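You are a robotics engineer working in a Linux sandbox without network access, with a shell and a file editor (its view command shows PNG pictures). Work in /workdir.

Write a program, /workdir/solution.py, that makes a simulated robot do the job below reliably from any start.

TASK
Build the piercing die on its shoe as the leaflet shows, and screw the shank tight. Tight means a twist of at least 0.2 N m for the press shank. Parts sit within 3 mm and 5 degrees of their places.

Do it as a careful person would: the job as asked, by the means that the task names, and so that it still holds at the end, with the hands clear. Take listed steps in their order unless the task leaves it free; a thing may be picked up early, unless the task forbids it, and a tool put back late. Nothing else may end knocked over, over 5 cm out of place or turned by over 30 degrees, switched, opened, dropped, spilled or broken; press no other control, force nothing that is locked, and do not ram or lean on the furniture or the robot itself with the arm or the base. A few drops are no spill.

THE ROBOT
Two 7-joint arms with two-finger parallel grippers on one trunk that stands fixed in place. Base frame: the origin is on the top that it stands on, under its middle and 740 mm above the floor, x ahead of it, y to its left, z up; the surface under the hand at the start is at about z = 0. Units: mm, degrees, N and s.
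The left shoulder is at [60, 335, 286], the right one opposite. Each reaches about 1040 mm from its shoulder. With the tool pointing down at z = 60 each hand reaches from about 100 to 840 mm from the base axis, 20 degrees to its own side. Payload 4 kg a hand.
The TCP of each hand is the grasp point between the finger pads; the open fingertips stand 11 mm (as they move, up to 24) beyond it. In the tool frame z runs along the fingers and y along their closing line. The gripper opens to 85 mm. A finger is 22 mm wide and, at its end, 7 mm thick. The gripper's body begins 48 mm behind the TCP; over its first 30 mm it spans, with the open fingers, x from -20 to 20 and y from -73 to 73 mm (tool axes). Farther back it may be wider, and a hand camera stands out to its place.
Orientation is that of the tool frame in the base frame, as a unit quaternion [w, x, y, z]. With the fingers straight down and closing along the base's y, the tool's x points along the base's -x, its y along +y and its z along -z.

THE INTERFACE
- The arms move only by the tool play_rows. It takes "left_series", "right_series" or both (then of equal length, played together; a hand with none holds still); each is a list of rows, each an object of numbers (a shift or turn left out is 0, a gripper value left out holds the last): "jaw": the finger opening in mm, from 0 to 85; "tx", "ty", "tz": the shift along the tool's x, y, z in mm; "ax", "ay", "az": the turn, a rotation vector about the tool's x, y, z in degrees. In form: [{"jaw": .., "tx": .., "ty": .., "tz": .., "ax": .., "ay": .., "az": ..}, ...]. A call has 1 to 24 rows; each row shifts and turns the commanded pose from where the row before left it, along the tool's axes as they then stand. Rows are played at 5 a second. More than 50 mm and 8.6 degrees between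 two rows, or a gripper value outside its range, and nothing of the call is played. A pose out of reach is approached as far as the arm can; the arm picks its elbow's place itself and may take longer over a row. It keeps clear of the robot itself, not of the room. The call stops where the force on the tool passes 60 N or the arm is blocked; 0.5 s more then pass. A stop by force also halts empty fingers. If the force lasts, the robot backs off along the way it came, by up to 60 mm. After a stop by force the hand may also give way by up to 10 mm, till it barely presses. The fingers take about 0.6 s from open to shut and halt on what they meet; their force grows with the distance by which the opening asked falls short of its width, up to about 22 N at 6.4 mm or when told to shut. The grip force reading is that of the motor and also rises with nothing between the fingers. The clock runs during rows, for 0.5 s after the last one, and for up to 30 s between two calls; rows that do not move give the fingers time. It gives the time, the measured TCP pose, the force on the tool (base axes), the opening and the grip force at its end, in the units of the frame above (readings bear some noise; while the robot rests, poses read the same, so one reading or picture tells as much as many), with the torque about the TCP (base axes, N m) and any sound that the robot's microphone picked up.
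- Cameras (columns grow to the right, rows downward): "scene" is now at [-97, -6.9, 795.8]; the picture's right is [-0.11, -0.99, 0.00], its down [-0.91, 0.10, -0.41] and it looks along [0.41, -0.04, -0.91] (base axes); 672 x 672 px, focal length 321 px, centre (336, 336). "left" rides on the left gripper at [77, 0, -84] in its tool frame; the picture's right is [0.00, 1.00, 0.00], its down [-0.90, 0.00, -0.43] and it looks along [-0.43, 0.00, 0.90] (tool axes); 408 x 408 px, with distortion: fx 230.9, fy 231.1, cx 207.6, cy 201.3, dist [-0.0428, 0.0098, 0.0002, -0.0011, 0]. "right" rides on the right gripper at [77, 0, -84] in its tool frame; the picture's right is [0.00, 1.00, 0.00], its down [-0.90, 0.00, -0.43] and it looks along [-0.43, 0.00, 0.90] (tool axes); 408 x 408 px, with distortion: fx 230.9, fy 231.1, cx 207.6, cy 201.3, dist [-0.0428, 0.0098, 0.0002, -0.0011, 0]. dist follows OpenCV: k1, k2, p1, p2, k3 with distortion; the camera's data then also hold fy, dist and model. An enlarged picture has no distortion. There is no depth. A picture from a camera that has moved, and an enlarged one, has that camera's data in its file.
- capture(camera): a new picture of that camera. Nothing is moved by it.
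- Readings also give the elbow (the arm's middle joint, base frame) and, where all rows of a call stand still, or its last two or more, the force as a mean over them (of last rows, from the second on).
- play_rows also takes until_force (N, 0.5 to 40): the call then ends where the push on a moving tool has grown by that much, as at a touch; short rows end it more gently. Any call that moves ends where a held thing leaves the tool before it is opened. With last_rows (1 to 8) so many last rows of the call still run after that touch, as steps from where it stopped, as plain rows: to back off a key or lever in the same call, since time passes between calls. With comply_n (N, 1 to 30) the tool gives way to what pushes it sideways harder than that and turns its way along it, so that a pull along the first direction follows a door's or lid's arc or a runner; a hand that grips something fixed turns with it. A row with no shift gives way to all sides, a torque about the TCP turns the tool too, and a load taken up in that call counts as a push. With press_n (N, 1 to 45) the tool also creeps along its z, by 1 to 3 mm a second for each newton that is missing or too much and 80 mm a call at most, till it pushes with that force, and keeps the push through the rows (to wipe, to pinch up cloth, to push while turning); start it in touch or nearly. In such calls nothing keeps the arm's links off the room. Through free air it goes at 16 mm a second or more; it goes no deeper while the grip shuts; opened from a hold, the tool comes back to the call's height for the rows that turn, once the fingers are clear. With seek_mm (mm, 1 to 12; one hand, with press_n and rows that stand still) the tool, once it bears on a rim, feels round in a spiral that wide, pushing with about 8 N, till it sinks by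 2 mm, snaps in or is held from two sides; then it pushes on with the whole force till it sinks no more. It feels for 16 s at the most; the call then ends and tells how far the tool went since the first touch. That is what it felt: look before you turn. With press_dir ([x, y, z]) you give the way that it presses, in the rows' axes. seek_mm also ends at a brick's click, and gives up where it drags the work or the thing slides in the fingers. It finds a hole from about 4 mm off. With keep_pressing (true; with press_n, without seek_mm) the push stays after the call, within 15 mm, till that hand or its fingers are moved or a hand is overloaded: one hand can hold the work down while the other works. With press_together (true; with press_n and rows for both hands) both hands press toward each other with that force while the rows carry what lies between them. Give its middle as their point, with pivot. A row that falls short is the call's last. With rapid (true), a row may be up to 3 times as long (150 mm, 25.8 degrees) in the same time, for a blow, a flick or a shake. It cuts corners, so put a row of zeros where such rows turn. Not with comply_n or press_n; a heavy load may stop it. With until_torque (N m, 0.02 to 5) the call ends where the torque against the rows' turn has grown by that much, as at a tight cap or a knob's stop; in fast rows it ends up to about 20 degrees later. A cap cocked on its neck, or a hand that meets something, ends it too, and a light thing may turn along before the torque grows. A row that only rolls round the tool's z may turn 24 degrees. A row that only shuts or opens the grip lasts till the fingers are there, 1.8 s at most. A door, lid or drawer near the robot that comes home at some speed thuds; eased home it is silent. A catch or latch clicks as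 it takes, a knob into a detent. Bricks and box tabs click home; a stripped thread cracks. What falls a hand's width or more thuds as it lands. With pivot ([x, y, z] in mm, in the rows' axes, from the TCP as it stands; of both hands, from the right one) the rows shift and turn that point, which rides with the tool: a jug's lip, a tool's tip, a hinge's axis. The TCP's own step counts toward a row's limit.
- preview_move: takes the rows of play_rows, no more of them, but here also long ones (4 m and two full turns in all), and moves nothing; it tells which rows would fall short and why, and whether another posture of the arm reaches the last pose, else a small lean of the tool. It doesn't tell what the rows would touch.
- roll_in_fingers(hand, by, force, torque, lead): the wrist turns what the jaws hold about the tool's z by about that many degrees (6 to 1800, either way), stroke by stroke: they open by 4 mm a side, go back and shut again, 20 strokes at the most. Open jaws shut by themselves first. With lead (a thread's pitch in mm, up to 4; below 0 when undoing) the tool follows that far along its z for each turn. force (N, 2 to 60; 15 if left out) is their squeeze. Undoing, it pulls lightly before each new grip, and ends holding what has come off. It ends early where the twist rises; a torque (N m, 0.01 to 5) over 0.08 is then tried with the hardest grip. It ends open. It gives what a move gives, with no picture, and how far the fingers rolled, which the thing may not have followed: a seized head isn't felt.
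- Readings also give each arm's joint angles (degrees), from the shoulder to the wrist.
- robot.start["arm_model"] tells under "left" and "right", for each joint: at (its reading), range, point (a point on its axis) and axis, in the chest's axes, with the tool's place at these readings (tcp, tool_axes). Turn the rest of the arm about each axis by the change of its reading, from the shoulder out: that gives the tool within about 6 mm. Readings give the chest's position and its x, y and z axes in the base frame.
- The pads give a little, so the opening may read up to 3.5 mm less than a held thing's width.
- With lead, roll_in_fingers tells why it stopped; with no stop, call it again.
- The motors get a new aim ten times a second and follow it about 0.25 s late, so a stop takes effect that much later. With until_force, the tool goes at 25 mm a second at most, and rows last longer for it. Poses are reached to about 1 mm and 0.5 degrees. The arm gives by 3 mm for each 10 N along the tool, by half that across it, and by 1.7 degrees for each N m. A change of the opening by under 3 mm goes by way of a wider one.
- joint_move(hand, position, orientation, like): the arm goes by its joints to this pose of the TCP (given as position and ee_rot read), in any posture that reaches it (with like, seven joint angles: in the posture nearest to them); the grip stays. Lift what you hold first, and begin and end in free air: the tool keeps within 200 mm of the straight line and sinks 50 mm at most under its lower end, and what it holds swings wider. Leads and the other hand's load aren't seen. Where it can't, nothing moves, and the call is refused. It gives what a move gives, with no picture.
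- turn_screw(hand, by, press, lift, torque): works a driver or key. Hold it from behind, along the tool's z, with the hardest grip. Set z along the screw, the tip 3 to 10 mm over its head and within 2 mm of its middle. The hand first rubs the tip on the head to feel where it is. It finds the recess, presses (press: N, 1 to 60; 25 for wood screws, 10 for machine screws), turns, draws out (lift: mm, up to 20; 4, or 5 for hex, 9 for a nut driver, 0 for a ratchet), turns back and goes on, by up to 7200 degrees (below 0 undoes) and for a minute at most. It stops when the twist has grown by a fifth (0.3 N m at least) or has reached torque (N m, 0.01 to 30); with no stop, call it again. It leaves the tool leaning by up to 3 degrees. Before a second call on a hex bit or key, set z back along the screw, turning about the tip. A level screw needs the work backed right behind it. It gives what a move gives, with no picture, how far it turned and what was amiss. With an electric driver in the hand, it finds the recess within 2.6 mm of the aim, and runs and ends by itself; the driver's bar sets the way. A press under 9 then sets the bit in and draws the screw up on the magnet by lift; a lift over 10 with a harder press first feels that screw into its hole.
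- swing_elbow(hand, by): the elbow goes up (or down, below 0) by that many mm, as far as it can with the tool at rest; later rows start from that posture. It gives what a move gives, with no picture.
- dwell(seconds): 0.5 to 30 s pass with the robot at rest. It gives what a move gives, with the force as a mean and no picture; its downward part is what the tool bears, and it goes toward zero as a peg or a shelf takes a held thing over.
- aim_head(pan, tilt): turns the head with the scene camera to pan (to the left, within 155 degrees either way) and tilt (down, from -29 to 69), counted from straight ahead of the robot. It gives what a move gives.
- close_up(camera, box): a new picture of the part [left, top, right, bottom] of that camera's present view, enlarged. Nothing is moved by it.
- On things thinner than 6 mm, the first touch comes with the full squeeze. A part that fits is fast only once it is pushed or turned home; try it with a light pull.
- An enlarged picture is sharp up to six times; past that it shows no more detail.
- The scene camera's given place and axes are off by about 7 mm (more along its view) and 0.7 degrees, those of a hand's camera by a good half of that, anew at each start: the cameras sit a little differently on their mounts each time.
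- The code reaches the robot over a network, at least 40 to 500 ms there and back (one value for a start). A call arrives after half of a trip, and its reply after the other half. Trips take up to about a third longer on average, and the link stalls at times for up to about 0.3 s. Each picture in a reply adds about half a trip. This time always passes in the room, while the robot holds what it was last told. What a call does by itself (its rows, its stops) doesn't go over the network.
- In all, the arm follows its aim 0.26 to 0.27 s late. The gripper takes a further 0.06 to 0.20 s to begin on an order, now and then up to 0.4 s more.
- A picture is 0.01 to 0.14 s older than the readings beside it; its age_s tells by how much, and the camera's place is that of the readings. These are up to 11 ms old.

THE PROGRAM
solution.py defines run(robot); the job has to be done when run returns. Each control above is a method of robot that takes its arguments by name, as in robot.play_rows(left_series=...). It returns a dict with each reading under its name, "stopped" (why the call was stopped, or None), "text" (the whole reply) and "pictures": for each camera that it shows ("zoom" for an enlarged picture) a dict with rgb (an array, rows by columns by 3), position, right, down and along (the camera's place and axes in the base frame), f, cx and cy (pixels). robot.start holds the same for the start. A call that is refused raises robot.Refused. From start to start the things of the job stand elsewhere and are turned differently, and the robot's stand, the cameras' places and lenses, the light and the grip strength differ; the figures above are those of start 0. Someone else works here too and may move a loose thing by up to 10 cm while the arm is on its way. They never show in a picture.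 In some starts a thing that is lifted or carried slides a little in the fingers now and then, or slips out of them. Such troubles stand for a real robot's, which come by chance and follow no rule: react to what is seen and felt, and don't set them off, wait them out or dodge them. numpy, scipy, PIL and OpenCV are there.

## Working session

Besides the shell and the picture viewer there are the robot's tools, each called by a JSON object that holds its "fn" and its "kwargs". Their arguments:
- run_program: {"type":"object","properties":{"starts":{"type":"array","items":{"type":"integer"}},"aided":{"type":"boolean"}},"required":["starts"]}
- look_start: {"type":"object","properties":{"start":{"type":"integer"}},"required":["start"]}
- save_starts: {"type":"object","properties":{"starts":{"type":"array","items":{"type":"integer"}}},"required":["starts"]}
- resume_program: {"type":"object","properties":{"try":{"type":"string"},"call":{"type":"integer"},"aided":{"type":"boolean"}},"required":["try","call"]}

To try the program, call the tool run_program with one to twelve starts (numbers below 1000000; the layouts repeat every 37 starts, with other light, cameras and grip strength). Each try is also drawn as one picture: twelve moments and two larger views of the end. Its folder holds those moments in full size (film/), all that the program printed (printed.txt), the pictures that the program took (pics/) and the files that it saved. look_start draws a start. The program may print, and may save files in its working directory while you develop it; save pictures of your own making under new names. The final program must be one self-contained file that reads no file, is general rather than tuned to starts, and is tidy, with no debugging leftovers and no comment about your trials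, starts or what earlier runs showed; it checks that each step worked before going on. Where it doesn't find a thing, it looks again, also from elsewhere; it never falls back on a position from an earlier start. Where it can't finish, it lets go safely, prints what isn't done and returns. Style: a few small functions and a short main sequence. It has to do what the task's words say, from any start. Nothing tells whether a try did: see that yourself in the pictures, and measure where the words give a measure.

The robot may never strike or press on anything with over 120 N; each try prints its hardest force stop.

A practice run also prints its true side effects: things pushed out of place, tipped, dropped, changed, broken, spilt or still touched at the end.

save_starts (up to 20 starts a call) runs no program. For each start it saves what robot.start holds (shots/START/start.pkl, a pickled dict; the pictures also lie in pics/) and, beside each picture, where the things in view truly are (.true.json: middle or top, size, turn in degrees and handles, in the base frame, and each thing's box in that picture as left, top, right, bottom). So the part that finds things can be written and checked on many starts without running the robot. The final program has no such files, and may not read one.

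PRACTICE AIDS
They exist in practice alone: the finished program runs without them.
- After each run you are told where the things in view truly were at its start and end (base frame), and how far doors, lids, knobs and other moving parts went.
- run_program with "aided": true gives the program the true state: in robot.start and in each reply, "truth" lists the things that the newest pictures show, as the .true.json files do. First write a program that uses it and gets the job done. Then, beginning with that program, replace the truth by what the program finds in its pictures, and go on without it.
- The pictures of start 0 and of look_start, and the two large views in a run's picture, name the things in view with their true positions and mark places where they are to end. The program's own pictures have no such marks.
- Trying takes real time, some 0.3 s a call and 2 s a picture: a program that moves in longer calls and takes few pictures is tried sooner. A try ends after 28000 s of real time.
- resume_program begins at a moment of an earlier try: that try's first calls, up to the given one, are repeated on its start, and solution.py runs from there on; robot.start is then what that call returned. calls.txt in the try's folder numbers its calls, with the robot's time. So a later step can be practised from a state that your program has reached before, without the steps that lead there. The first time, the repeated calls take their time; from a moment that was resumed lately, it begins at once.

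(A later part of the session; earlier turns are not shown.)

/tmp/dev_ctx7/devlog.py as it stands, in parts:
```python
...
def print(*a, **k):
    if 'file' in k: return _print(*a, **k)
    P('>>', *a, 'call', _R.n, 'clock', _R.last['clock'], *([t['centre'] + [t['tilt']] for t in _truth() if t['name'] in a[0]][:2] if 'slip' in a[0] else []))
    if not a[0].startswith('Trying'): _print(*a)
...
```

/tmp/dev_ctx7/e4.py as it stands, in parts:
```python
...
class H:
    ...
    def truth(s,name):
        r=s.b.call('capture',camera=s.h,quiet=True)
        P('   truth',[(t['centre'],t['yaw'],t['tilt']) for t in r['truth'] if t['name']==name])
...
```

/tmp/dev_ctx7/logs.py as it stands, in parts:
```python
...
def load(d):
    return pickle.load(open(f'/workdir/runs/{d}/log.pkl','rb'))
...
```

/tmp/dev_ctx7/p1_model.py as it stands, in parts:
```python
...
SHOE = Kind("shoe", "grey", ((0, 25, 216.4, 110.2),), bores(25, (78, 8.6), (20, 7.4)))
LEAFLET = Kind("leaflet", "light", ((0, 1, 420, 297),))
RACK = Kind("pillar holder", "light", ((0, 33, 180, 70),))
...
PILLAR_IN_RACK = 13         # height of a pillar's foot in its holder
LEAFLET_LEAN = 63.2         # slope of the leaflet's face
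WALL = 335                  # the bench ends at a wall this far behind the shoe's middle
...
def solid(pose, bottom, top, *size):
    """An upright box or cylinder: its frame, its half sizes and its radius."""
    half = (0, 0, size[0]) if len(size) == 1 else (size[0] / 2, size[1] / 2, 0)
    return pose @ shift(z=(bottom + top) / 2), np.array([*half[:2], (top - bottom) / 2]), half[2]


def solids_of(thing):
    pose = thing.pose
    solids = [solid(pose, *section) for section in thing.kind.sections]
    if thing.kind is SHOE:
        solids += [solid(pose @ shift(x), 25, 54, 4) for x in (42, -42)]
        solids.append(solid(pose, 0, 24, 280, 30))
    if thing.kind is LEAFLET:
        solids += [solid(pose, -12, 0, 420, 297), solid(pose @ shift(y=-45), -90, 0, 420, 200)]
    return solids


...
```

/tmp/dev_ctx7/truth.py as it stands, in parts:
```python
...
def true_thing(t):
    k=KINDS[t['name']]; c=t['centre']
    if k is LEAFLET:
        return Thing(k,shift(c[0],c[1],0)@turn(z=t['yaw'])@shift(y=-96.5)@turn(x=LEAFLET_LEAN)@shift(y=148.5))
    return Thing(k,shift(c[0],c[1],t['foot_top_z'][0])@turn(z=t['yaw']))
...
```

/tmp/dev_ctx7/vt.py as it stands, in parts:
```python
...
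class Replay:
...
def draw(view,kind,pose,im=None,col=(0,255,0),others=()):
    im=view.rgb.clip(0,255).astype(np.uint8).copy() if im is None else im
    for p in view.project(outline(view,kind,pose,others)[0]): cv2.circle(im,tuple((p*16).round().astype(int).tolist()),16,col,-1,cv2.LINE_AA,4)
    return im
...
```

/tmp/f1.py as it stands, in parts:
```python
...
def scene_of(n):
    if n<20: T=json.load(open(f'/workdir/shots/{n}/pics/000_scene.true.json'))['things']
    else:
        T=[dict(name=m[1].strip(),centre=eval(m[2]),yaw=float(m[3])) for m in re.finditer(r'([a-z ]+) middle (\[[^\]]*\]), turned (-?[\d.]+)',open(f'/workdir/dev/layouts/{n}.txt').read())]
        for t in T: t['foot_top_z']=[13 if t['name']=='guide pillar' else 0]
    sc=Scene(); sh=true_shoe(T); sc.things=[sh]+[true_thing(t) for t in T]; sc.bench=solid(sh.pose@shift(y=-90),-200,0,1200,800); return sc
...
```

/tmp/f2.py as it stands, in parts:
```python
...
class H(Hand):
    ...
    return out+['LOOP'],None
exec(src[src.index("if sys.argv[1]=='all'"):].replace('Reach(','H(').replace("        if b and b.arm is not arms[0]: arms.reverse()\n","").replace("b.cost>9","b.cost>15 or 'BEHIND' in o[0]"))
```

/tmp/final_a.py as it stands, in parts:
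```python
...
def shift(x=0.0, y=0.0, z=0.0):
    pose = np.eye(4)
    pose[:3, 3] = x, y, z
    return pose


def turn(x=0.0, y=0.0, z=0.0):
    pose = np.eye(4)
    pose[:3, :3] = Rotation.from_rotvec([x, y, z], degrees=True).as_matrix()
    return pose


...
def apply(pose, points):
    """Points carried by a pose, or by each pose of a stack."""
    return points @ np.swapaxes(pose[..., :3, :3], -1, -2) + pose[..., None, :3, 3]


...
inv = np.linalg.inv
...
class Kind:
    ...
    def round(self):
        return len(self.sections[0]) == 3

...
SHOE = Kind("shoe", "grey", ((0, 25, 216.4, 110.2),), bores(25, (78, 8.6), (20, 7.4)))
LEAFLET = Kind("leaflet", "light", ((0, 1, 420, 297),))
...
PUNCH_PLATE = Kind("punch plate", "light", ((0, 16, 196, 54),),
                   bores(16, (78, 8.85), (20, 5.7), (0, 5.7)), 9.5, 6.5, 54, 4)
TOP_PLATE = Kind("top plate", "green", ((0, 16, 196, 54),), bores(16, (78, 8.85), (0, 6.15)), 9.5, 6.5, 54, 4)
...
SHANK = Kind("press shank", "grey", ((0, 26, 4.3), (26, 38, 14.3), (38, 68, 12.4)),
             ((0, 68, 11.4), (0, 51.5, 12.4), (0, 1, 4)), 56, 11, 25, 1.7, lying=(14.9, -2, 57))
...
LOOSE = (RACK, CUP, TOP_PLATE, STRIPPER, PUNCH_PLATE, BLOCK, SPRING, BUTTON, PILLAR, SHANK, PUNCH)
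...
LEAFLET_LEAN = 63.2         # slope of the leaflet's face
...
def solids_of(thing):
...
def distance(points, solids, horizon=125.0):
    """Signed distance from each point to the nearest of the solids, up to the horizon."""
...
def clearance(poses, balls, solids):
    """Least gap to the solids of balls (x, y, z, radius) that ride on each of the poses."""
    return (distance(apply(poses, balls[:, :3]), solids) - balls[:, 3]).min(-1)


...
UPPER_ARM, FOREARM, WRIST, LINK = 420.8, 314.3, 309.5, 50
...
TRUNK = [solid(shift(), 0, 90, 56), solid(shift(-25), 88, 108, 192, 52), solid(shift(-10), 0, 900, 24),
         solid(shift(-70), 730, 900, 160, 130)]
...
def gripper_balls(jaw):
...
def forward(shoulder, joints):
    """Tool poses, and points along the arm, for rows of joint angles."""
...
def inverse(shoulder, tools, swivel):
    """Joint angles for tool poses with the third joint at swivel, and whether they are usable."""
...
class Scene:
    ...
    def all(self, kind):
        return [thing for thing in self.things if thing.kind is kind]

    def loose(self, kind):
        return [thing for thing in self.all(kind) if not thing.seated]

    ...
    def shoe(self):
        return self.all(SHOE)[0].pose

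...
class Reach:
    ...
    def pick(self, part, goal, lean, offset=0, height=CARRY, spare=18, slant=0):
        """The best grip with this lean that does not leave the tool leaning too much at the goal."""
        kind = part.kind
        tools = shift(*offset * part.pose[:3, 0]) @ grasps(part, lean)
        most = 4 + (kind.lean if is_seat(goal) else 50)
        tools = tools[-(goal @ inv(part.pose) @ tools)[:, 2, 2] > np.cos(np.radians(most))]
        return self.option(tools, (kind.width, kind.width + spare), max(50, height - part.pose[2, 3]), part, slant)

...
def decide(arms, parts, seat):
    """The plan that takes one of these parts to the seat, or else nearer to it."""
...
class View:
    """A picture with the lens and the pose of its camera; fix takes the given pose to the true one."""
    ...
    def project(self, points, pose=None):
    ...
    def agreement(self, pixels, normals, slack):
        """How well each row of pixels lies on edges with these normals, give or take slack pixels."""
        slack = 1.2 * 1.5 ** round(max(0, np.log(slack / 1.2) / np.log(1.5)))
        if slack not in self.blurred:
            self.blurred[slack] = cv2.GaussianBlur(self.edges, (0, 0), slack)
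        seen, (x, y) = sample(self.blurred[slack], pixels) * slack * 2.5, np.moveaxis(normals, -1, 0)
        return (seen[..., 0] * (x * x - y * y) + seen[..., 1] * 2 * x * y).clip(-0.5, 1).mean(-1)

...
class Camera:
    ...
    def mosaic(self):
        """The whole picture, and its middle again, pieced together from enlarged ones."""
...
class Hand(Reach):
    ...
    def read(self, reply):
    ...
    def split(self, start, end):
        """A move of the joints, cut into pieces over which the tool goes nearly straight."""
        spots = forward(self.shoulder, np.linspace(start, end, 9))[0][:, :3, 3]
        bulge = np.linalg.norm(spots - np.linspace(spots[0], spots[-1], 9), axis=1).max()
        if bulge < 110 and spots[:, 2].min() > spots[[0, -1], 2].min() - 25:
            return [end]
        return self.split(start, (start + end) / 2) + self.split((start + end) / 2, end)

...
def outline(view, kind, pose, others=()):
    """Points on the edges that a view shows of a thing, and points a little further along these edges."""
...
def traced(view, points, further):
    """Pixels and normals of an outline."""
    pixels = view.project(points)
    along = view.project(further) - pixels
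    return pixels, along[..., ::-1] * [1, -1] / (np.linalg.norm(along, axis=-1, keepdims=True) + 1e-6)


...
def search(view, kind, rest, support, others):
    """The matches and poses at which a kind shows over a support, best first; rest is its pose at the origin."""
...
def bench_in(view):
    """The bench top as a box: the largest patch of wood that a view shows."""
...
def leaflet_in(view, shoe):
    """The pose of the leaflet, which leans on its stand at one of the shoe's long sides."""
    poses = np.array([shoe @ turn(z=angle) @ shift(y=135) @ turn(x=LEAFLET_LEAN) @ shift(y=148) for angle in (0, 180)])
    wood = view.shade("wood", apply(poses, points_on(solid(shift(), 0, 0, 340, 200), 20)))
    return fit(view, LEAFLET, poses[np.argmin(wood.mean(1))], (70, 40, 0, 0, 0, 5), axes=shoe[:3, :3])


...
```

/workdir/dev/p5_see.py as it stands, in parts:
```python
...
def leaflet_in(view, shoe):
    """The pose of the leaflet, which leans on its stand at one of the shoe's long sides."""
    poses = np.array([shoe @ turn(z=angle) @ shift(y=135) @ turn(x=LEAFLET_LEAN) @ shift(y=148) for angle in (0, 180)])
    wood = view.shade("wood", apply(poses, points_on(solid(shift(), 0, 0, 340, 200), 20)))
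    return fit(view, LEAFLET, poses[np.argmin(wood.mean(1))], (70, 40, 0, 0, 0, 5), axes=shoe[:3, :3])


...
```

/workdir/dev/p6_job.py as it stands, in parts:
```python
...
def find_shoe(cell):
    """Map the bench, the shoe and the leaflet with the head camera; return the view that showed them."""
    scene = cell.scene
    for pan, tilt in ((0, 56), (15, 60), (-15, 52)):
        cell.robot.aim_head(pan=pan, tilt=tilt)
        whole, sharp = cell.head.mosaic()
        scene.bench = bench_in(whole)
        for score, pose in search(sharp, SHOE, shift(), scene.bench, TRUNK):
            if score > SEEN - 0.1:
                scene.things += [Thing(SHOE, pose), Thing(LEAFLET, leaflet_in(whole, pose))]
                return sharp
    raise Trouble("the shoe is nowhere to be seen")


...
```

View /workdir/runs/027_start29/film.png

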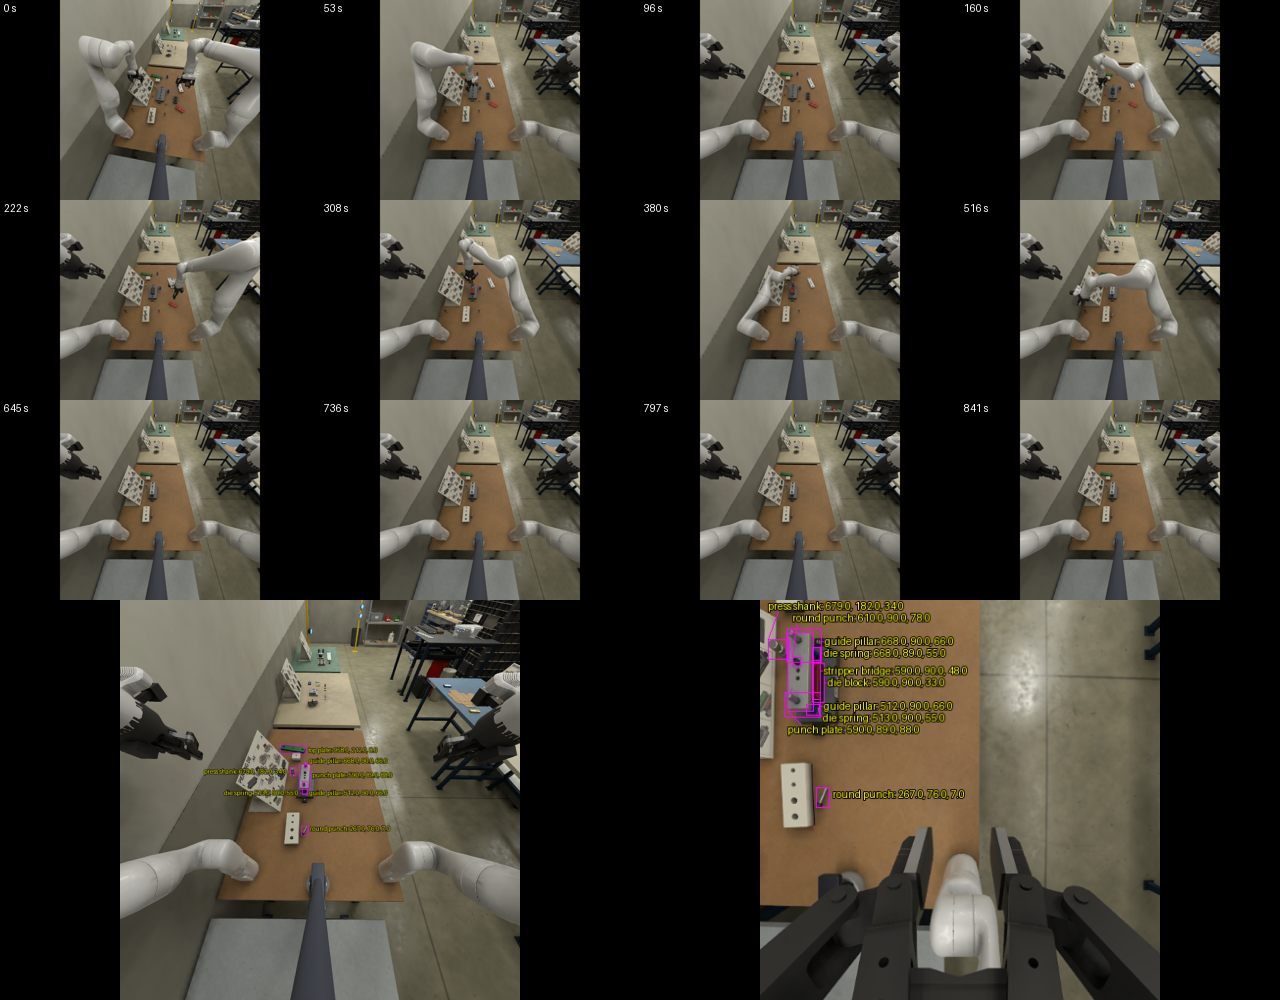

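```bash
cd /workdir; grep -h "slipped" -B2 runs/01[2-7]*/out.txt runs/02[1-6]*/out.txt 2>/dev/null | grep "slipped" | sed 's/>> Trying again: the //; s/slipped out of the fingers. //' | cut -c1-120; grep -H "slipped" runs/020*/printed.txt runs/027*/printed.txt; ls -d runs/01[2-7]* runs/02[0-7]* | wc -l; head -3 runs/027_start28/calls.txt; cat runs/027_start28/pics/$(ls runs/027_start28/pics | sed -n 41p) | head -c 600
```

```text
TROUBLE the top plate slipped out of the fingers
TROUBLE the round punch slipped out of the fingers
die spring call 260 clock 360.4 [390.0, 37.0, 55.0, 0] [184.0, 23.0, 13.0, 90]
top plate call 421 clock 677.1 [280.0, 4.0, 8.0, 0]
punch plate call 340 clock 535.0 [756.0, -96.0, 8.0, 0]
stripper bridge call 148 clock 225.9 [189.0, -36.0, 15.0, 0]
press shank call 520 clock 1467.6 [754.0, 173.0, 34.0, 0]
skip die button the die button slipped out of the fingers
skip punch plate the punch plate slipped out of the fingers
die button call 96 clock 151.1 [379.0, 12.0, 8.0, 0] [323.0, -9.0, 8.0, 0]
top plate call 562 clock 905.9 [776.0, -67.0, 8.0, 0]
guide pillar call 217 clock 332.2 [207.0, 111.0, 74.0, 0] [249.0, 95.0, 74.0, 0]
die spring call 340 clock 527.5 [772.0, 4.0, 25.0, 0] [669.0, 90.0, 55.0, 0]
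top plate call 559 clock 1032.9 [795.0, -68.0, 8.0, 0]
press shank call 446 clock 565.5 [230.0, -247.0, 14.0, 92]
die block call 70 clock 126.0 [205.0, -12.0, 8.0, 0]
round punch call 364 clock 478.0 [106.0, -62.0, 29.0, 0] [247.0, 314.0, 29.0, 0]
press shank call 433 clock 552.5 [415.0, -190.0, 34.0, 0]
top plate call 450 clock 737.0 [836.0, -100.0, 8.0, 0]
punch plate call 354 clock 514.9 [225.0, -283.0, 8.0, 0]
top plate call 468 clock 667.2 [440.0, -373.0, 8.0, 0]
top plate call 493 clock 697.0 [441.0, -372.0, 8.0, 0]
runs/027_start29/printed.txt:Trying again: the round punch slipped out of the fingers.
71
1 8.0 s joint_move
2 15.8 s joint_move
3 17.1 s aim_head
{"position": [181.6, -75.7, 259.1], "right": [-0.5025, 0.8646, -0.0008], "down": [0.7788, 0.453, 0.4339], "along": [0.3755, 0.2174, -0.9009], "f": 742.2, "cx": 138.2, "cy": 20.3, "age_s": 0.116}
```

View /workdir/runs/027_start28/film.png

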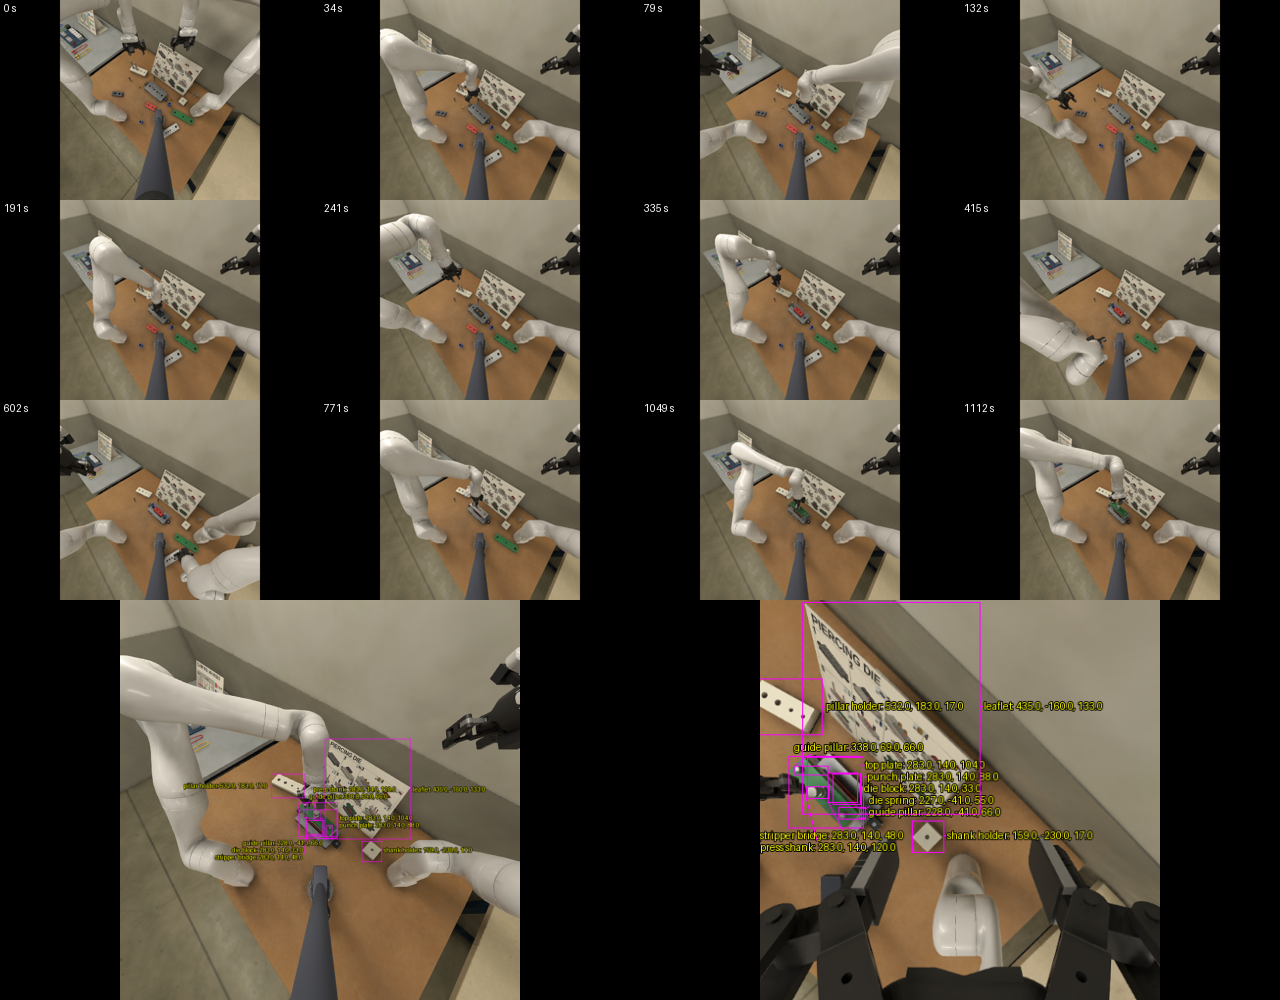

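```bash
cd /workdir/runs/027_start28; python3 - <<'E'
import cv2,glob,numpy as np
F=sorted(glob.glob('film/*.png')); I=[cv2.imread(f,0).astype(np.float32) for f in F]; print(I[1].shape)
s=I[1].shape[0]/200
x0,y0,x1,y1=[int(v*s) for v in (118,85,140,112)]
for f,i in zip(F[1:],I[1:]): print(f,np.round(cv2.phaseCorrelate(I[1][y0:y1,x0:x1],i[y0:y1,x0:x1])[0],2))
E
grep -n "joint_move" calls.txt | tail -22 | tr '\n' ';'; ls pics | grep -c scene; ls pics | tail -24 | grep png | tr '\n' ' '
```

```text
(400, 640)
film/01_34s.png [0.5 0. ]
film/02_79s.png [0.57 0.04]
film/03_132s.png [0.5 0. ]
film/04_191s.png [ 0.52 -0.06]
film/05_241s.png [0.52 0.11]
film/06_335s.png [0.28 0.28]
film/07_415s.png [0.68 0.26]
film/08_602s.png [0.65 0.16]
film/09_771s.png [0.69 0.2 ]
film/10_1049s.png [0.7 0.1]
film/11_1112s.png [0.71 0.1 ]
378:378 718.8 s joint_move;379:379 723.3 s joint_move;380:380 726.7 s joint_move;393:393 743.2 s joint_move;409:409 759.7 s joint_move;422:422 775.0 s joint_move;423:423 776.7 s joint_move;424:424 778.2 s joint_move;440:440 796.2 s joint_move;452:452 814.8 s joint_move;453:453 818.8 s joint_move;454:454 820.9 s joint_move;470:470 842.1 s joint_move;471:471 845.4 s joint_move;472:472 847.2 s joint_move;484:484 863.3 s joint_move;485:485 865.1 s joint_move;486:486 866.9 s joint_move;502:502 886.5 s joint_move;516:516 903.9 s joint_move;517:517 905.6 s joint_move;518:518 907.3 s joint_move;8
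507_zoom.png 511_zoom.png 516_zoom.png 525_zoom.png 530_zoom.png 531_zoom.png 534_zoom.png 540_zoom.png 544_zoom.png 547_zoom.png 554_zoom.png 574_zoom.png 
```

```bash
cd /workdir/runs/027_start28; python3 - <<'E'
import cv2,glob,numpy as np
F=sorted(glob.glob('film/*.png')); I=[cv2.imread(f,0).astype(np.float32) for f in F]
x0,y0,x1,y1=368,180,404,224
w=cv2.createHanningWindow((x1-x0,y1-y0),cv2.CV_32F)
for f,i in zip(F[1:],I[1:]):
    a,b=I[1][y0:y1,x0:x1].copy(),i[y0:y1,x0:x1].copy(); M=np.eye(2,3,dtype=np.float32)
    try: cc,M=cv2.findTransformECC(a,b,M,cv2.MOTION_TRANSLATION,(3,100,1e-5),None,1); print(f,round(cc,2),M[:,2].round(2))
    except Exception as e: print(f,'x')
E
```

```text
film/01_34s.png 1.0 [0. 0.]
film/02_79s.png 1.0 [0.   0.02]
film/03_132s.png 1.0 [0.01 0.  ]
film/04_191s.png 1.0 [-0.01 -0.01]
film/05_241s.png 1.0 [0.01 0.  ]
film/06_335s.png 1.0 [0.01 0.  ]
film/07_415s.png 1.0 [0.02 0.  ]
film/08_602s.png 1.0 [0.   0.01]
film/09_771s.png 1.0 [0.01 0.  ]
film/10_1049s.png 0.95 [-0.25 -0.5 ]
film/11_1112s.png 0.99 [-0.29 -0.5 ]
```

```bash
cd /workdir; export OMP_NUM_THREADS=1; cat dev/layouts/21.txt | head -c 300; echo; cat dev/truth.py | head -30; python3 - <<'E'
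L={26:"guide pillar middle [333.0, 380.0, 74.0], turned -83.0 degrees; die button middle [163.0, -91.0, 8.0], turned 175.0 degrees; die spring middle [146.0, 99.0, 25.0], turned 35.0 degrees; round punch middle [259.0, 321.0, 29.0], turned 65.0 degrees; guide pillar middle [338.0, 335.0, 74.0], turned -83.0 degrees; die button middle [381.0, 66.0, 8.0], turned 111.0 degrees; die spring middle [130.0, 14.0, 25.0], turned -160.0 degrees; round punch middle [213.0, 506.0, 29.0], turned -169.0 degrees; die block middle [-40.0, 225.0, 8.0], turned -21.0 degrees; stripper bridge middle [477.0, 377.0, 7.0], turned 48.0 degrees; punch plate middle [32.0, -155.0, 8.0], turned -20.0 degrees; top plate middle [258.0, -255.0, 8.0], turned -113.0 degrees; press shank middle [453.0, -283.0, 34.0], turned -98.0 degrees; leaflet middle [524.0, 60.0, 133.0], turned -90.0 degrees; shank holder middle [375.0, -200.0, 17.0], turned -90.0 degrees; pillar holder middle [340.0, 320.0, 17.0], turned -83.0 degrees",
28:"guide pillar middle [561.0, 236.0, 74.0], turned -119.0 degrees; die button middle [346.0, 177.0, 8.0], turned 152.0 degrees; die spring middle [-6.0, 153.0, 25.0], turned -59.0 degrees; round punch middle [416.0, 20.0, 29.0], turned -54.0 degrees; guide pillar middle [540.0, 196.0, 74.0], turned -119.0 degrees; die button middle [184.0, -132.0, 8.0], turned -68.0 degrees; die spring middle [135.0, -102.0, 25.0], turned -178.0 degrees; round punch middle [425.0, 268.0, 29.0], turned 141.0 degrees; die block middle [281.0, 388.0, 8.0], turned 80.0 degrees; stripper bridge middle [133.0, 70.0, 7.0], turned 57.0 degrees; punch plate middle [-97.0, -71.0, 8.0], turned 117.0 degrees; top plate middle [17.0, -211.0, 8.0], turned -123.0 degrees; press shank middle [207.0, -360.0, 34.0],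 turned -128.0 degrees; leaflet middle [432.0, -161.0, 133.0], turned -134.0 degrees; pillar holder middle [532.0, 183.0, 17.0], turned -119.0 degrees; shank holder middle [159.0, -230.0, 17.0], turned -135.0 degrees"}
for n,t in L.items(): open(f'dev/layouts/{n}.txt','w').write(t)
E
python3 - <<'E'
import json,glob,numpy as np
for f in sorted(glob.glob('/workdir/runs/027_start28/pics/*.json')):
    n=int(f.split('/')[-1][:3])
    if n>=455: j=json.load(open(f)); print(n,np.round(j['position']),np.round(j['along'],2))
E
sed -n '420,520p' runs/027_start28/calls.txt | awk '{printf "%s:%s:%s ",$1,$2,substr($4,1,1)}'
```

```text
guide pillar middle [207.0, 108.0, 74.0], turned -42.0 degrees; die button middle [113.0, -108.0, 8.0], turned -76.0 degrees; die spring middle [252.0, -308.0, 25.0], turned -36.0 degrees; round punch middle [479.0, -116.0, 29.0], turned -131.0 degrees; guide pillar middle [241.0, 78.0, 74.0], turne
KINDS={k.name:k for k in (SHOE,LEAFLET,RACK,CUP,BLOCK,STRIPPER,PUNCH_PLATE,TOP_PLATE,BUTTON,PILLAR,SPRING,PUNCH,SHANK)}
def true_thing(t):
    k=KINDS[t['name']]; c=t['centre']
    if k is LEAFLET:
        return Thing(k,shift(c[0],c[1],0)@turn(z=t['yaw'])@shift(y=-96.5)@turn(x=LEAFLET_LEAN)@shift(y=148.5))
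    return Thing(k,shift(c[0],c[1],t['foot_top_z'][0])@turn(z=t['yaw']))
def true_shoe(things):
    lf=[t for t in things if t['name']=='leaflet'][0]; yaw=round(lf['yaw']/45)*45
    cup=[t for t in things if t['name']=='shank holder']
    if cup: return Thing(SHOE,shift(*cup[0]['centre'][:2])@turn(z=yaw)@shift(-260,-85))
    p=shift(*lf['centre'][:2])@turn(z=yaw)@shift(y=-234)
    p[:2,3]=np.round((p[:2,3]-40)/50)*50+40
    return Thing(SHOE,p)
460 [315. 103. 254.] [-0.11 -0.42 -0.9 ]
466 [369. 323. 309.] [ 0.31 -0.31 -0.9 ]
467 [369. 322. 309.] [ 0.31 -0.31 -0.9 ]
470 [369. 322. 195.] [ 0.3  -0.31 -0.9 ]
476 [369. 322. 149.] [ 0.31 -0.31 -0.9 ]
480 [369. 321. 307.] [ 0.31 -0.31 -0.9 ]
483 [324.  52. 266.] [-0.31 -0.31 -0.9 ]
491 [324.  54. 256.] [-0.31 -0.3  -0.9 ]
497 [  -5. -245.  290.] [ 0.05  0.08 -1.  ]
498 [  -5. -245.  290.] [ 0.05  0.08 -1.  ]
502 [  -6. -246.  178.] [ 0.04  0.08 -1.  ]
507 [  -5. -245.  131.] [ 0.06  0.08 -1.  ]
511 [  -5. -244.  291.] [ 0.06  0.08 -1.  ]
516 [254. -13. 278.] [ 0.06  0.06 -1.  ]
525 [255. -15. 275.] [ 0.08  0.07 -0.99]
530 [ 208. -355.  342.] [-0.06 -0.24 -0.97]
531 [ 208. -355.  342.] [-0.06 -0.24 -0.97]
534 [ 208. -357.  228.] [-0.07 -0.24 -0.97]
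540 [ 207. -356.  183.] [-0.06 -0.24 -0.97]
544 [ 208. -354.  342.] [-0.06 -0.24 -0.97]
547 [282.  17. 315.] [-0.12 -0.22 -0.97]
554 [286.  16. 327.] [-0.12 -0.22 -0.97]
574 [209.  -0. 293.] [ 0.41  0.09 -0.91]
420:771.8:p 421:773.2:p 422:775.0:j 423:776.7:j 424:778.2:j 425:778.4:c 426:779.0:c 427:780.4:p 428:781.8:p 429:782.0:c 430:783.2:p 431:784.8:p 432:785.7:p 433:786.6:p 434:787.6:p 435:787.8:c 436:789.4:p 437:790.8:p 438:792.7:p 439:792.9:c 440:796.2:j 441:797.5:p 442:797.8:c 443:799.1:p 444:800.0:p 445:801.0:p 446:801.9:p 447:804.5:p 448:806.1:p 449:807.4:p 450:807.6:c 451:810.0:p 452:814.8:j 453:818.8:j 454:820.9:j 455:821.1:c 456:821.6:c 457:823.5:p 458:824.8:p 459:826.1:p 460:826.3:c 461:827.6:p 462:829.0:p 463:830.0:p 464:830.9:p 465:831.1:c 466:833.2:p 467:834.7:p 468:836.6:p 469:836.9:c 470:842.1:j 471:845.4:j 472:847.2:j 473:848.1:p 474:848.3:c 475:849.7:p 476:850.6:p 477:851.5:p 478:852.5:p 479:854.9:p 480:857.3:p 481:858.6:p 482:858.8:c 483:861.1:p 484:863.3:j 485:865.1:j 486:866.9:j 487:867.1:c 488:867.6:c 489:869.6:p 490:870.9:p 491:871.1:c 492:872.4:p 493:874.2:p 494:875.2:p 495:876.1:p 496:877.0:p 497:877.2:c 498:878.8:p 499:880.3:p 500:882.2:p 501:882.4:c 502:886.5:j 503:887.4:p 504:887.7:c 505:889.0:p 506:889.9:p 507:890.9:p 508:892.6:p 509:893.7:p 510:895.0:p 511:895.2:c 512:896.6:p 513:899.1:p 514:900.2:p 515:901.6:p 516:903.9:j 517:905.6:j 518:907.3:j 519:911.4:p 520:912.3:p 
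```

```bash
cd /workdir; export OMP_NUM_THREADS=1; cat > /tmp/g2.py <<'E'
src=open('/tmp/f2.py').read(); exec(src[:src.index("exec(src[src.index(\"if sys")])
import glob
def P(f):
    j=json.load(open(f[:-4]+'.json')); j['rgb']=cv2.imread(f)[...,::-1].copy(); return j
F=sorted(glob.glob('/workdir/runs/027_start28/pics/*.png')); F=[f for f in F if int(f.split('/')[-1][:3])>0][:7]; print([f[-13:] for f in F])
w,v=Camera(Replay([P(f) for f in F]),'scene').mosaic(); sc=scene_of(28); tl=sc.all(LEAFLET)[0]
s,pose=search(v,SHOE,shift(),bench_in(w),TRUNK)[0]; lf=leaflet_in(w,pose); print('shoe err',(inv(sc.shoe)@pose)[:3,3],'leaflet err',six(inv(tl.pose)@lf))
part=sc.loose(SHANK)[0]; seat=sc.shoe@shift(0,0,96); arms=[H(1,sc),H(-1,sc)]
for k in (TOP_PLATE,PUNCH_PLATE): sc.things.remove(sc.all(k)[0])
for use in (tl.pose*1,lf):
    keep=tl.pose; tl.pose=use; b=decide(arms,[part],seat); tl.pose=keep; print(b.arm.name,b.cost,b.pick.tool[:3],b.pick.joints)
    for z in (0,50,100,160):
        t=shift(z=z)@b.pick.tool; j=inverse(b.arm.shoulder,t[None],b.pick.joints[2])[0]
        print(z,clearance(t[None],gripper_balls(43),solids_of(tl)),distance(forward(b.arm.shoulder,j)[1],solids_of(tl)).min()-LINK)
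cv2.imwrite('/tmp/m.png',cv2.resize(draw(w,LEAFLET,lf)[200:450,330:580,::-1],None,fx=3,fy=3))
E
python3 /tmp/g2.py
```

```text
['006_scene.png', '/007_zoom.png', '/008_zoom.png', '/009_zoom.png', '/010_zoom.png', '/011_zoom.png', '/012_zoom.png']
shoe err [-9.7 12.7  0. ] leaflet err [-10.1   8.9 -18.6   0.   -1.1  -0.6]
l 14.219506719570326 [[   0.1   -1.     0.1  206.2]
 [  -0.9   -0.1   -0.5 -353.3]
 [   0.5    0.    -0.9   68.7]] [-75.4  28.    0.   92.8  -7.7  29.6  13.2]
0 [9.1] 75.0
50 [12.1] 75.0
100 [26.6] 75.0
160 [46.] 75.0
l 9.265958426739612 [[  -0.1   -1.    -0.1  208.3]
 [  -0.8    0.1   -0.6 -350.9]
 [   0.6    0.    -0.8   68.5]] [-70.1  35.9   0.   84.9 -39.4  28.3  58. ]
0 [-3.7] 75.0
50 [1.8] 75.0
100 [13.2] 75.0
160 [36.9] 75.0
```

```bash
cd /workdir; export OMP_NUM_THREADS=1; cat > /tmp/g3.py <<'E'
exec(open('/workdir/dev/vt.py').read())
import glob,os
K={k.name:k for k in LOOSE+(SHOE,LEAFLET)}; E0=[];E1=[]
C=np.array([(x,y,0) for x in(-210,210) for y in(-148,148)],float)
for d in sorted(glob.glob('/workdir/runs/0[12][3-9]_start*')):
    d=os.path.basename(d)
    if d<'015' or not os.path.exists(f'/workdir/runs/{d}/log.pkl'): continue
    L=[e for e in load(d) if e[2]]; E=[e for e in L if e[2]['pictures'] and e[3] and e[3]['tag']=='find'][:1]
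    if not E or 'bench' not in E[0][3]: continue
    tag=E[0][3]; T=[t for t in E[0][2].get('truth',[]) if t['name']=='leaflet']
    if not T: continue
    tl=true_thing(T[0]).pose; w=View(pic(E[0][2]),tag['fix']); th={n:p for n,p,s in tag['things']}
    new=leaflet_in(w,th['shoe']); R=tl@turn(x=-LEAFLET_LEAN)
    e=lambda p:((apply(p,C)-apply(tl,C))@R[:3,:3])
    E0.append(np.abs(e(th['leaflet'])).max(0)); E1.append(np.r_[np.abs(e(new)).max(0),e(new).mean(0)])
E0=np.array(E0);E1=np.array(E1); print(len(E0)); print('before',np.percentile(E0,[50,90,100],axis=0)); print('after',np.percentile(E1,[0,50,90,100],axis=0))
E
python3 /tmp/g3.py
```

```text
0Traceback (most recent call last):
  File "/tmp/g3.py", line 16, in <module>
    E0=np.array(E0);E1=np.array(E1); print(len(E0)); print('before',np.percentile(E0,[50,90,100],axis=0)); print('after',np.percentile(E1,[0,50,90,100],axis=0))
                                                                    ~~~~~~~~~~~~~^^^^^^^^^^^^^^^^^^^^^^^
    return _quantile_unchecked(
        a, q, axis, out, overwrite_input, method, keepdims, weights)
    return _ureduce(a,
                    func=_quantile_ureduce_func,
    ...<5 lines>...
                    overwrite_input=overwrite_input,
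                    method=method)
    r = func(a, **kwargs)
    result = _quantile(arr,
                       quantiles=q,
    ...<2 lines>...
                       out=out,
                       weights=wgt)
    slices_having_nans = np.isnan(arr[-1, ...])
                                  ~~~^^^^^^^^^
IndexError: index -1 is out of bounds for axis 0 with size 0
```

```bash
cd /workdir; export OMP_NUM_THREADS=1; python3 - <<'E'
s=open('/tmp/g3.py').read()
s=s.replace("exec(open('/workdir/dev/vt.py').read())","src=open('/tmp/f1.py').read(); exec(src[:src.index('def solve')])")
s=s.replace("; T=[t for t in E[0][2].get('truth',[]) if t['name']=='leaflet']\n    if not T: continue","").replace("true_thing(T[0]).pose","scene_of(int(d[9:])%37).all(LEAFLET)[0].pose")
open('/tmp/g3.py','w').write(s)
E
python3 /tmp/g3.py
```

```text
48
before [[ 7.9 19.1  0.4]
 [24.  29.7  0.4]
 [31.  43.1  0.4]]
after [[ 0.1  3.9  0.4 -6.5  3.8 -0.4]
 [ 6.5 20.8  0.4  2.3 19.2 -0.4]
 [10.3 23.2  0.4 10.1 22.4 -0.4]
 [14.2 24.   0.4 12.5 22.9 -0.4]]
```

```bash
cd /workdir; export OMP_NUM_THREADS=1; cat > /tmp/g4.py <<'E'
src=open('/tmp/f1.py').read(); exec(src[:src.index('def solve')])
ims=[]
for d in ('025_start46','026_start81','026_start58'):
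    L=[e for e in load(d) if e[2]]; E=[e for e in L if e[2]['pictures'] and e[3] and e[3]['tag']=='find'][:7]; tag=E[0][3]
    tl=scene_of(int(d[9:])%37).all(LEAFLET)[0].pose; w=View(pic(E[0][2]),tag['fix']); th={n:p for n,p,s in tag['things']}
    new=leaflet_in(w,th['shoe']); C=np.array([(-210,-148.5,0),(210,-148.5,0),(210,148.5,0),(-210,148.5,0)])
    px=w.project(apply(tl,C)); c=px.mean(0).round().astype(int); r=115
    im=cv2.resize(w.rgb[c[1]-r:c[1]+r,c[0]-r:c[0]+r],None,fx=2,fy=2,interpolation=cv2.INTER_CUBIC)
    for p,col in ((tl,(255,0,0)),(new,(0,255,0))):
        q=(w.project(apply(p,C))-c+r+.5)*2-.5; cv2.polylines(im,[(q*16).round().astype(np.int32)],True,col,1,cv2.LINE_AA,4)
    ims.append(im)
cv2.imwrite('/tmp/m.png',np.hstack(ims)[...,::-1])
print([t for t in json.load(open('/workdir/shots/0/pics/000_scene.true.json'))['things'] if t['name']=='leaflet'])
E
python3 /tmp/g4.py
```

```text
[{'name': 'leaflet', 'centre': [624.0, -40.0, 133.0], 'size': [420.0, 193.0, 265.0], 'yaw': -90.0, 'tilt': 0, 'foot_top_z': [0.0, 265.0], 'box': [231, 141, 395, 265]}]
```

View /tmp/m.png

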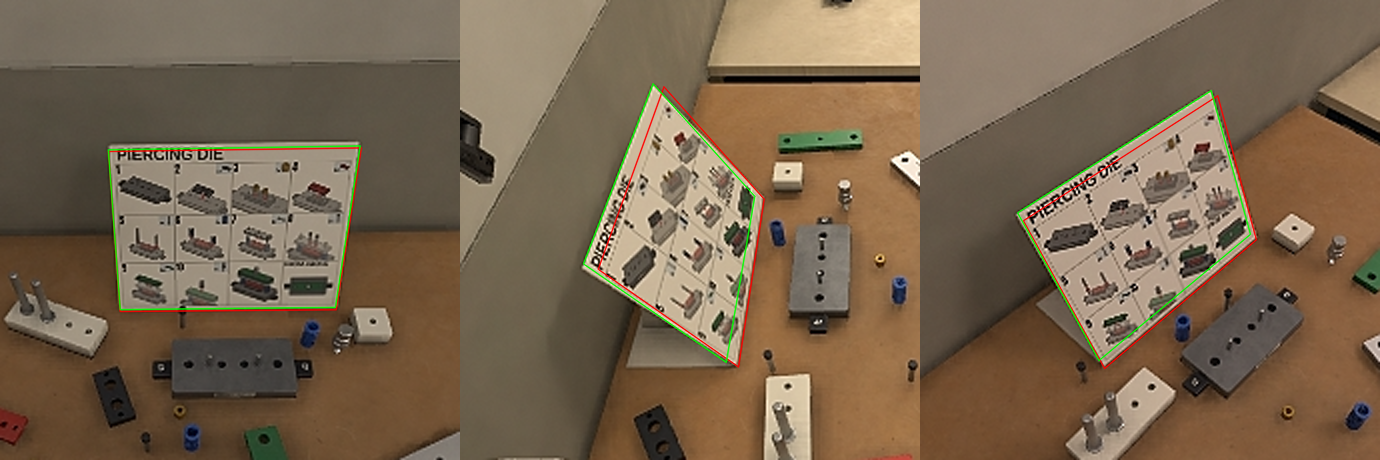

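```bash
cd /workdir; export OMP_NUM_THREADS=1; cat > /tmp/g5.py <<'E'
src=open('/tmp/f1.py').read(); exec(src[:src.index('def solve')])
import glob,os
V=[]
for d in sorted(glob.glob('/workdir/runs/02[3-6]_start*')):
    d=os.path.basename(d); L=[e for e in load(d) if e[2]]; E=[e for e in L if e[2]['pictures'] and e[3] and e[3]['tag']=='find'][:1]; tag=E[0][3]
    tl=scene_of(int(d[9:])%37).all(LEAFLET)[0].pose; V.append((View(pic(E[0][2]),tag['fix']),tl@shift(y=-148.5)@turn(x=-LEAFLET_LEAN)))
def sc(a,b):
    P=np.linspace(a,b,30); t=(np.array(b)-a)/np.linalg.norm(np.array(b,float)-a)/5
    return np.mean([w.agreement(*traced(w,apply(f,P),apply(f,P+t)),1) for w,f in V])
for name,Y,Z in (('foot',range(-9,13,3),range(-3,16,3)),('top',range(130,170,4),range(250,280,4))):
    print(name,list(Y))
    for z in Z: print(z,np.array([100*sc((-200,y,z),(200,y,z)) for y in Y]).round())
for lean in (58,60,62,64):
  c,s=np.cos(np.radians(lean)),np.sin(np.radians(lean))
  print('side',lean,[round(50*float(sum(sc((k*x,10*c,3+10*s),(k*x,290*c,3+290*s)) for k in(1,-1)))) for x in range(200,220,3)])
E
python3 /tmp/g5.py
```

```text
foot [-9, -6, -3, 0, 3, 6, 9, 12]
-3 [36. 37. 47. 67. 85. 89. 77. 57.]
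0 [36. 40. 56. 80. 91. 85. 66. 45.]
3 [37. 47. 69. 88. 91. 76. 53. 36.]
6 [41. 58. 81. 92. 84. 63. 42. 30.]
9 [50. 71. 88. 88. 73. 50. 34. 26.]
12 [61. 81. 88. 80. 60. 40. 29. 23.]
15 [72. 84. 82. 69. 48. 33. 25. 21.]
top [130, 134, 138, 142, 146, 150, 154, 158, 162, 166]
250 [41. 30. 13. -3. -9. -4. 12. 33. 56. 73.]
254 [27. 12. -3. -9. -3. 13. 34. 57. 79. 82.]
258 [11. -1. -8. -3. 13. 35. 59. 83. 88. 64.]
262 [ 1. -4. -0. 13. 34. 61. 86. 90. 61. 32.]
266 [ 0.  4. 16. 35. 62. 86. 89. 58. 27. 17.]
270 [ 7. 18. 37. 64. 83. 83. 55. 24. 15. 12.]
274 [21. 39. 65. 79. 74. 52. 23. 13. 12.  8.]
278 [43. 64. 72. 64. 48. 24. 12. 10.  8.  5.]
side 58 [29, 36, 51, 71, 79, 63, 40]
side 60 [31, 38, 61, 87, 90, 66, 36]
side 62 [39, 48, 67, 83, 76, 54, 29]
side 64 [38, 48, 63, 69, 58, 39, 23]
```

```bash
cd /workdir; export OMP_NUM_THREADS=1; python3 - <<'E'
p='dev/p1_model.py'; s=open(p).read()
s=s.replace('((0, 1, 420, 297),))','((0, 1, 421, 304),))').replace('LEAFLET_LEAN = 63.2         # slope','LEAFLET_LEAN = 60           # slope')
s=s.replace("solids += [solid(pose, -12, 0, 420, 297), solid(pose @ shift(y=-45), -90, 0, 420, 200)]","solids += [solid(pose, -12, 3, 432, 310), solid(pose @ shift(y=-45), -90, 0, 420, 200)]")
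open(p,'w').write(s)
p='dev/p5_see.py'; s=open(p).read()
s=s.replace("shift(y=135) @ turn(x=LEAFLET_LEAN) @ shift(y=148)","shift(y=135) @ turn(x=LEAFLET_LEAN) @ shift(y=153)")
open(p,'w').write(s)
p='dev/truth.py'; s=open(p).read()
s=s.replace("shift(y=148.5)","shift(y=153)"); open(p,'w').write(s)
p='dev/p6_job.py'; s=open(p).read()
s=s.replace('''    whole, sharp = cell.head.mosaic()
    yield sharp
''','''    whole, sharp = cell.head.mosaic()
    cell.scene.all(LEAFLET)[0].pose = leaflet_in(whole, cell.scene.shoe)
    yield sharp
''')
open(p,'w').write(s)
E
python3 /tmp/g3.py | tail -4
```

```text
after [[  0.    1.4   0.  -18.7  -6.4  -0. ]
 [  2.9   3.4   0.    0.3  -1.9  -0. ]
 [ 28.9  18.3   0.   28.9  10.9   0. ]
 [ 39.   32.3   0.   37.7  24.7   0. ]]
```

```bash
cd /workdir; export OMP_NUM_THREADS=1; cat > /tmp/g6.py <<'E'
src=open('/tmp/f1.py').read(); exec(src[:src.index('def solve')])
import glob,os,pickle
if not os.path.exists('/tmp/lf.pkl'):
    D=[]
    for d in sorted(glob.glob('/workdir/runs/0[12][3-9]_start*')):
        d=os.path.basename(d)
        if d<'015' or not os.path.exists(f'/workdir/runs/{d}/log.pkl'): continue
        L=[e for e in load(d) if e[2]]; E=[e for e in L if e[2]['pictures'] and e[3] and e[3]['tag']=='find'][:1]
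        if E and 'bench' in E[0][3]: D.append((d,pic(E[0][2]),E[0][3]['fix'],{n:p for n,p,s in E[0][3]['things']}['shoe']))
    pickle.dump(D,open('/tmp/lf.pkl','wb'))
C=np.array([(x,y,0) for x in(-210,210) for y in(-148,148)],float); E=[]; t0=time.time()
if len(sys.argv)>1: exec(open(sys.argv[1]).read())
for d,p,fix,shoe in pickle.load(open('/tmp/lf.pkl','rb')):
    tl=scene_of(int(d[9:])%37).all(LEAFLET)[0].pose; w=View(p,fix); new=leaflet_in(w,shoe); R=tl@turn(x=-LEAFLET_LEAN)
    e=((apply(new,C)-apply(tl,C))@R[:3,:3]); E.append(np.abs(e).max(0))
    a=lambda q: float(w.agreement(*traced(w,*outline(w,LEAFLET,q)),1))
    if np.abs(e).max()>8: print(d,e.mean(0),'true off',(inv(shoe)@tl)[:2,3],'%.2f vs true %.2f'%(a(new),a(tl)),len(outline(w,LEAFLET,tl)[0]))
print(np.percentile(E,[50,90,100],axis=0),(time.time()-t0)/48)
E
python3 /tmp/g6.py
```

```text
015_start39 [11.4 11.1 -0. ] true off [  11. -200.] nan vs true nan 0
015_start48 [28.9 -3.3  0. ] true off [-28.9 214.8] nan vs true nan 0
015_start50 [-18.5  -5.5  -0. ] true off [ 18.5 217. ] nan vs true nan 0
015_start54 [15.7 -0.6 -0. ] true off [-15.7 212.4] nan vs true nan 0
016_start56 [ 0.3 24.7  0. ] true off [  -0.6 -186.8] nan vs true nan 0
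017_start41 [ 3.6 -0.2  0. ] true off [ -3.6 211.6] nan vs true nan 0
018_start39 [11.4 11.2 -0. ] true off [  11.  -199.9] nan vs true nan 0
018_start48 [28.9 -3.3 -0. ] true off [-28.9 214.8] nan vs true nan 0
018_start50 [-18.1  -5.5   0. ] true off [ 18.1 217.1] nan vs true nan 0
018_start56 [ 0.4 24.7  0. ] true off [  -0.5 -186.8] nan vs true nan 0
019_start48 [29.1 -3.3  0. ] true off [-29.1 214.8] nan vs true nan 0
019_start50 [-18.7  -5.5  -0. ] true off [ 18.7 217. ] nan vs true nan 0
019_start56 [ 0.3 24.7  0. ] true off [  -0.6 -186.8] nan vs true nan 0
023_start54 [15.5 -0.6 -0. ] true off [-15.5 212.3] nan vs true nan 0
023_start55 [23.4 -1.  -0. ] true off [  23.4 -211.7] nan vs true nan 0
023_start59 [21.2 -0.6 -0. ] true off [-21.2 211.4] nan vs true nan 0
023_start60 [16.6 -6.4  0. ] true off [  16.6 -217.9] nan vs true nan 0
024_start38 [37.6  6.8 -0. ] true off [  37.7 -205.3] nan vs true nan 0
024_start40 [-0.   1.9  0. ] true off [   0.  -209.6] nan vs true nan 0
024_start42 [31.8  4.3 -0. ] true off [  31.8 -207.8] nan vs true nan 0
025_start38 [37.7  6.7 -0. ] true off [  37.8 -205.4] nan vs true nan 0
026_start76 [11.8 10.8 -0. ] true off [  11.4 -200.3] nan vs true nan 0
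026_start92 [23.9 -0.9  0. ] true off [  23.9 -211.6] nan vs true nan 0
026_start96 [21.5 -0.6  0. ] true off [-21.5 211.4] nan vs true nan 0
[[ 2.9  3.4  0. ]
 [28.9 18.3  0. ]
 [39.  32.3  0. ]] 0.05306076010068258<string>:84: RuntimeWarning: Mean of empty slice.
numpy/_core/_methods.py:144: RuntimeWarning: invalid value encountered in scalar divide
  ret = ret.dtype.type(ret / rcount)
```

```bash
cd /workdir; export OMP_NUM_THREADS=1; sed -i 's/solid(pose, -12, 3, 432, 310)/solid(pose, -12, 0, 421, 304)/' dev/p1_model.py; python3 /tmp/g6.py
```

```text
[[2.4 3.9 0. ]
 [4.4 5.5 0. ]
 [4.7 6.  0. ]] 0.12584981818993887
```

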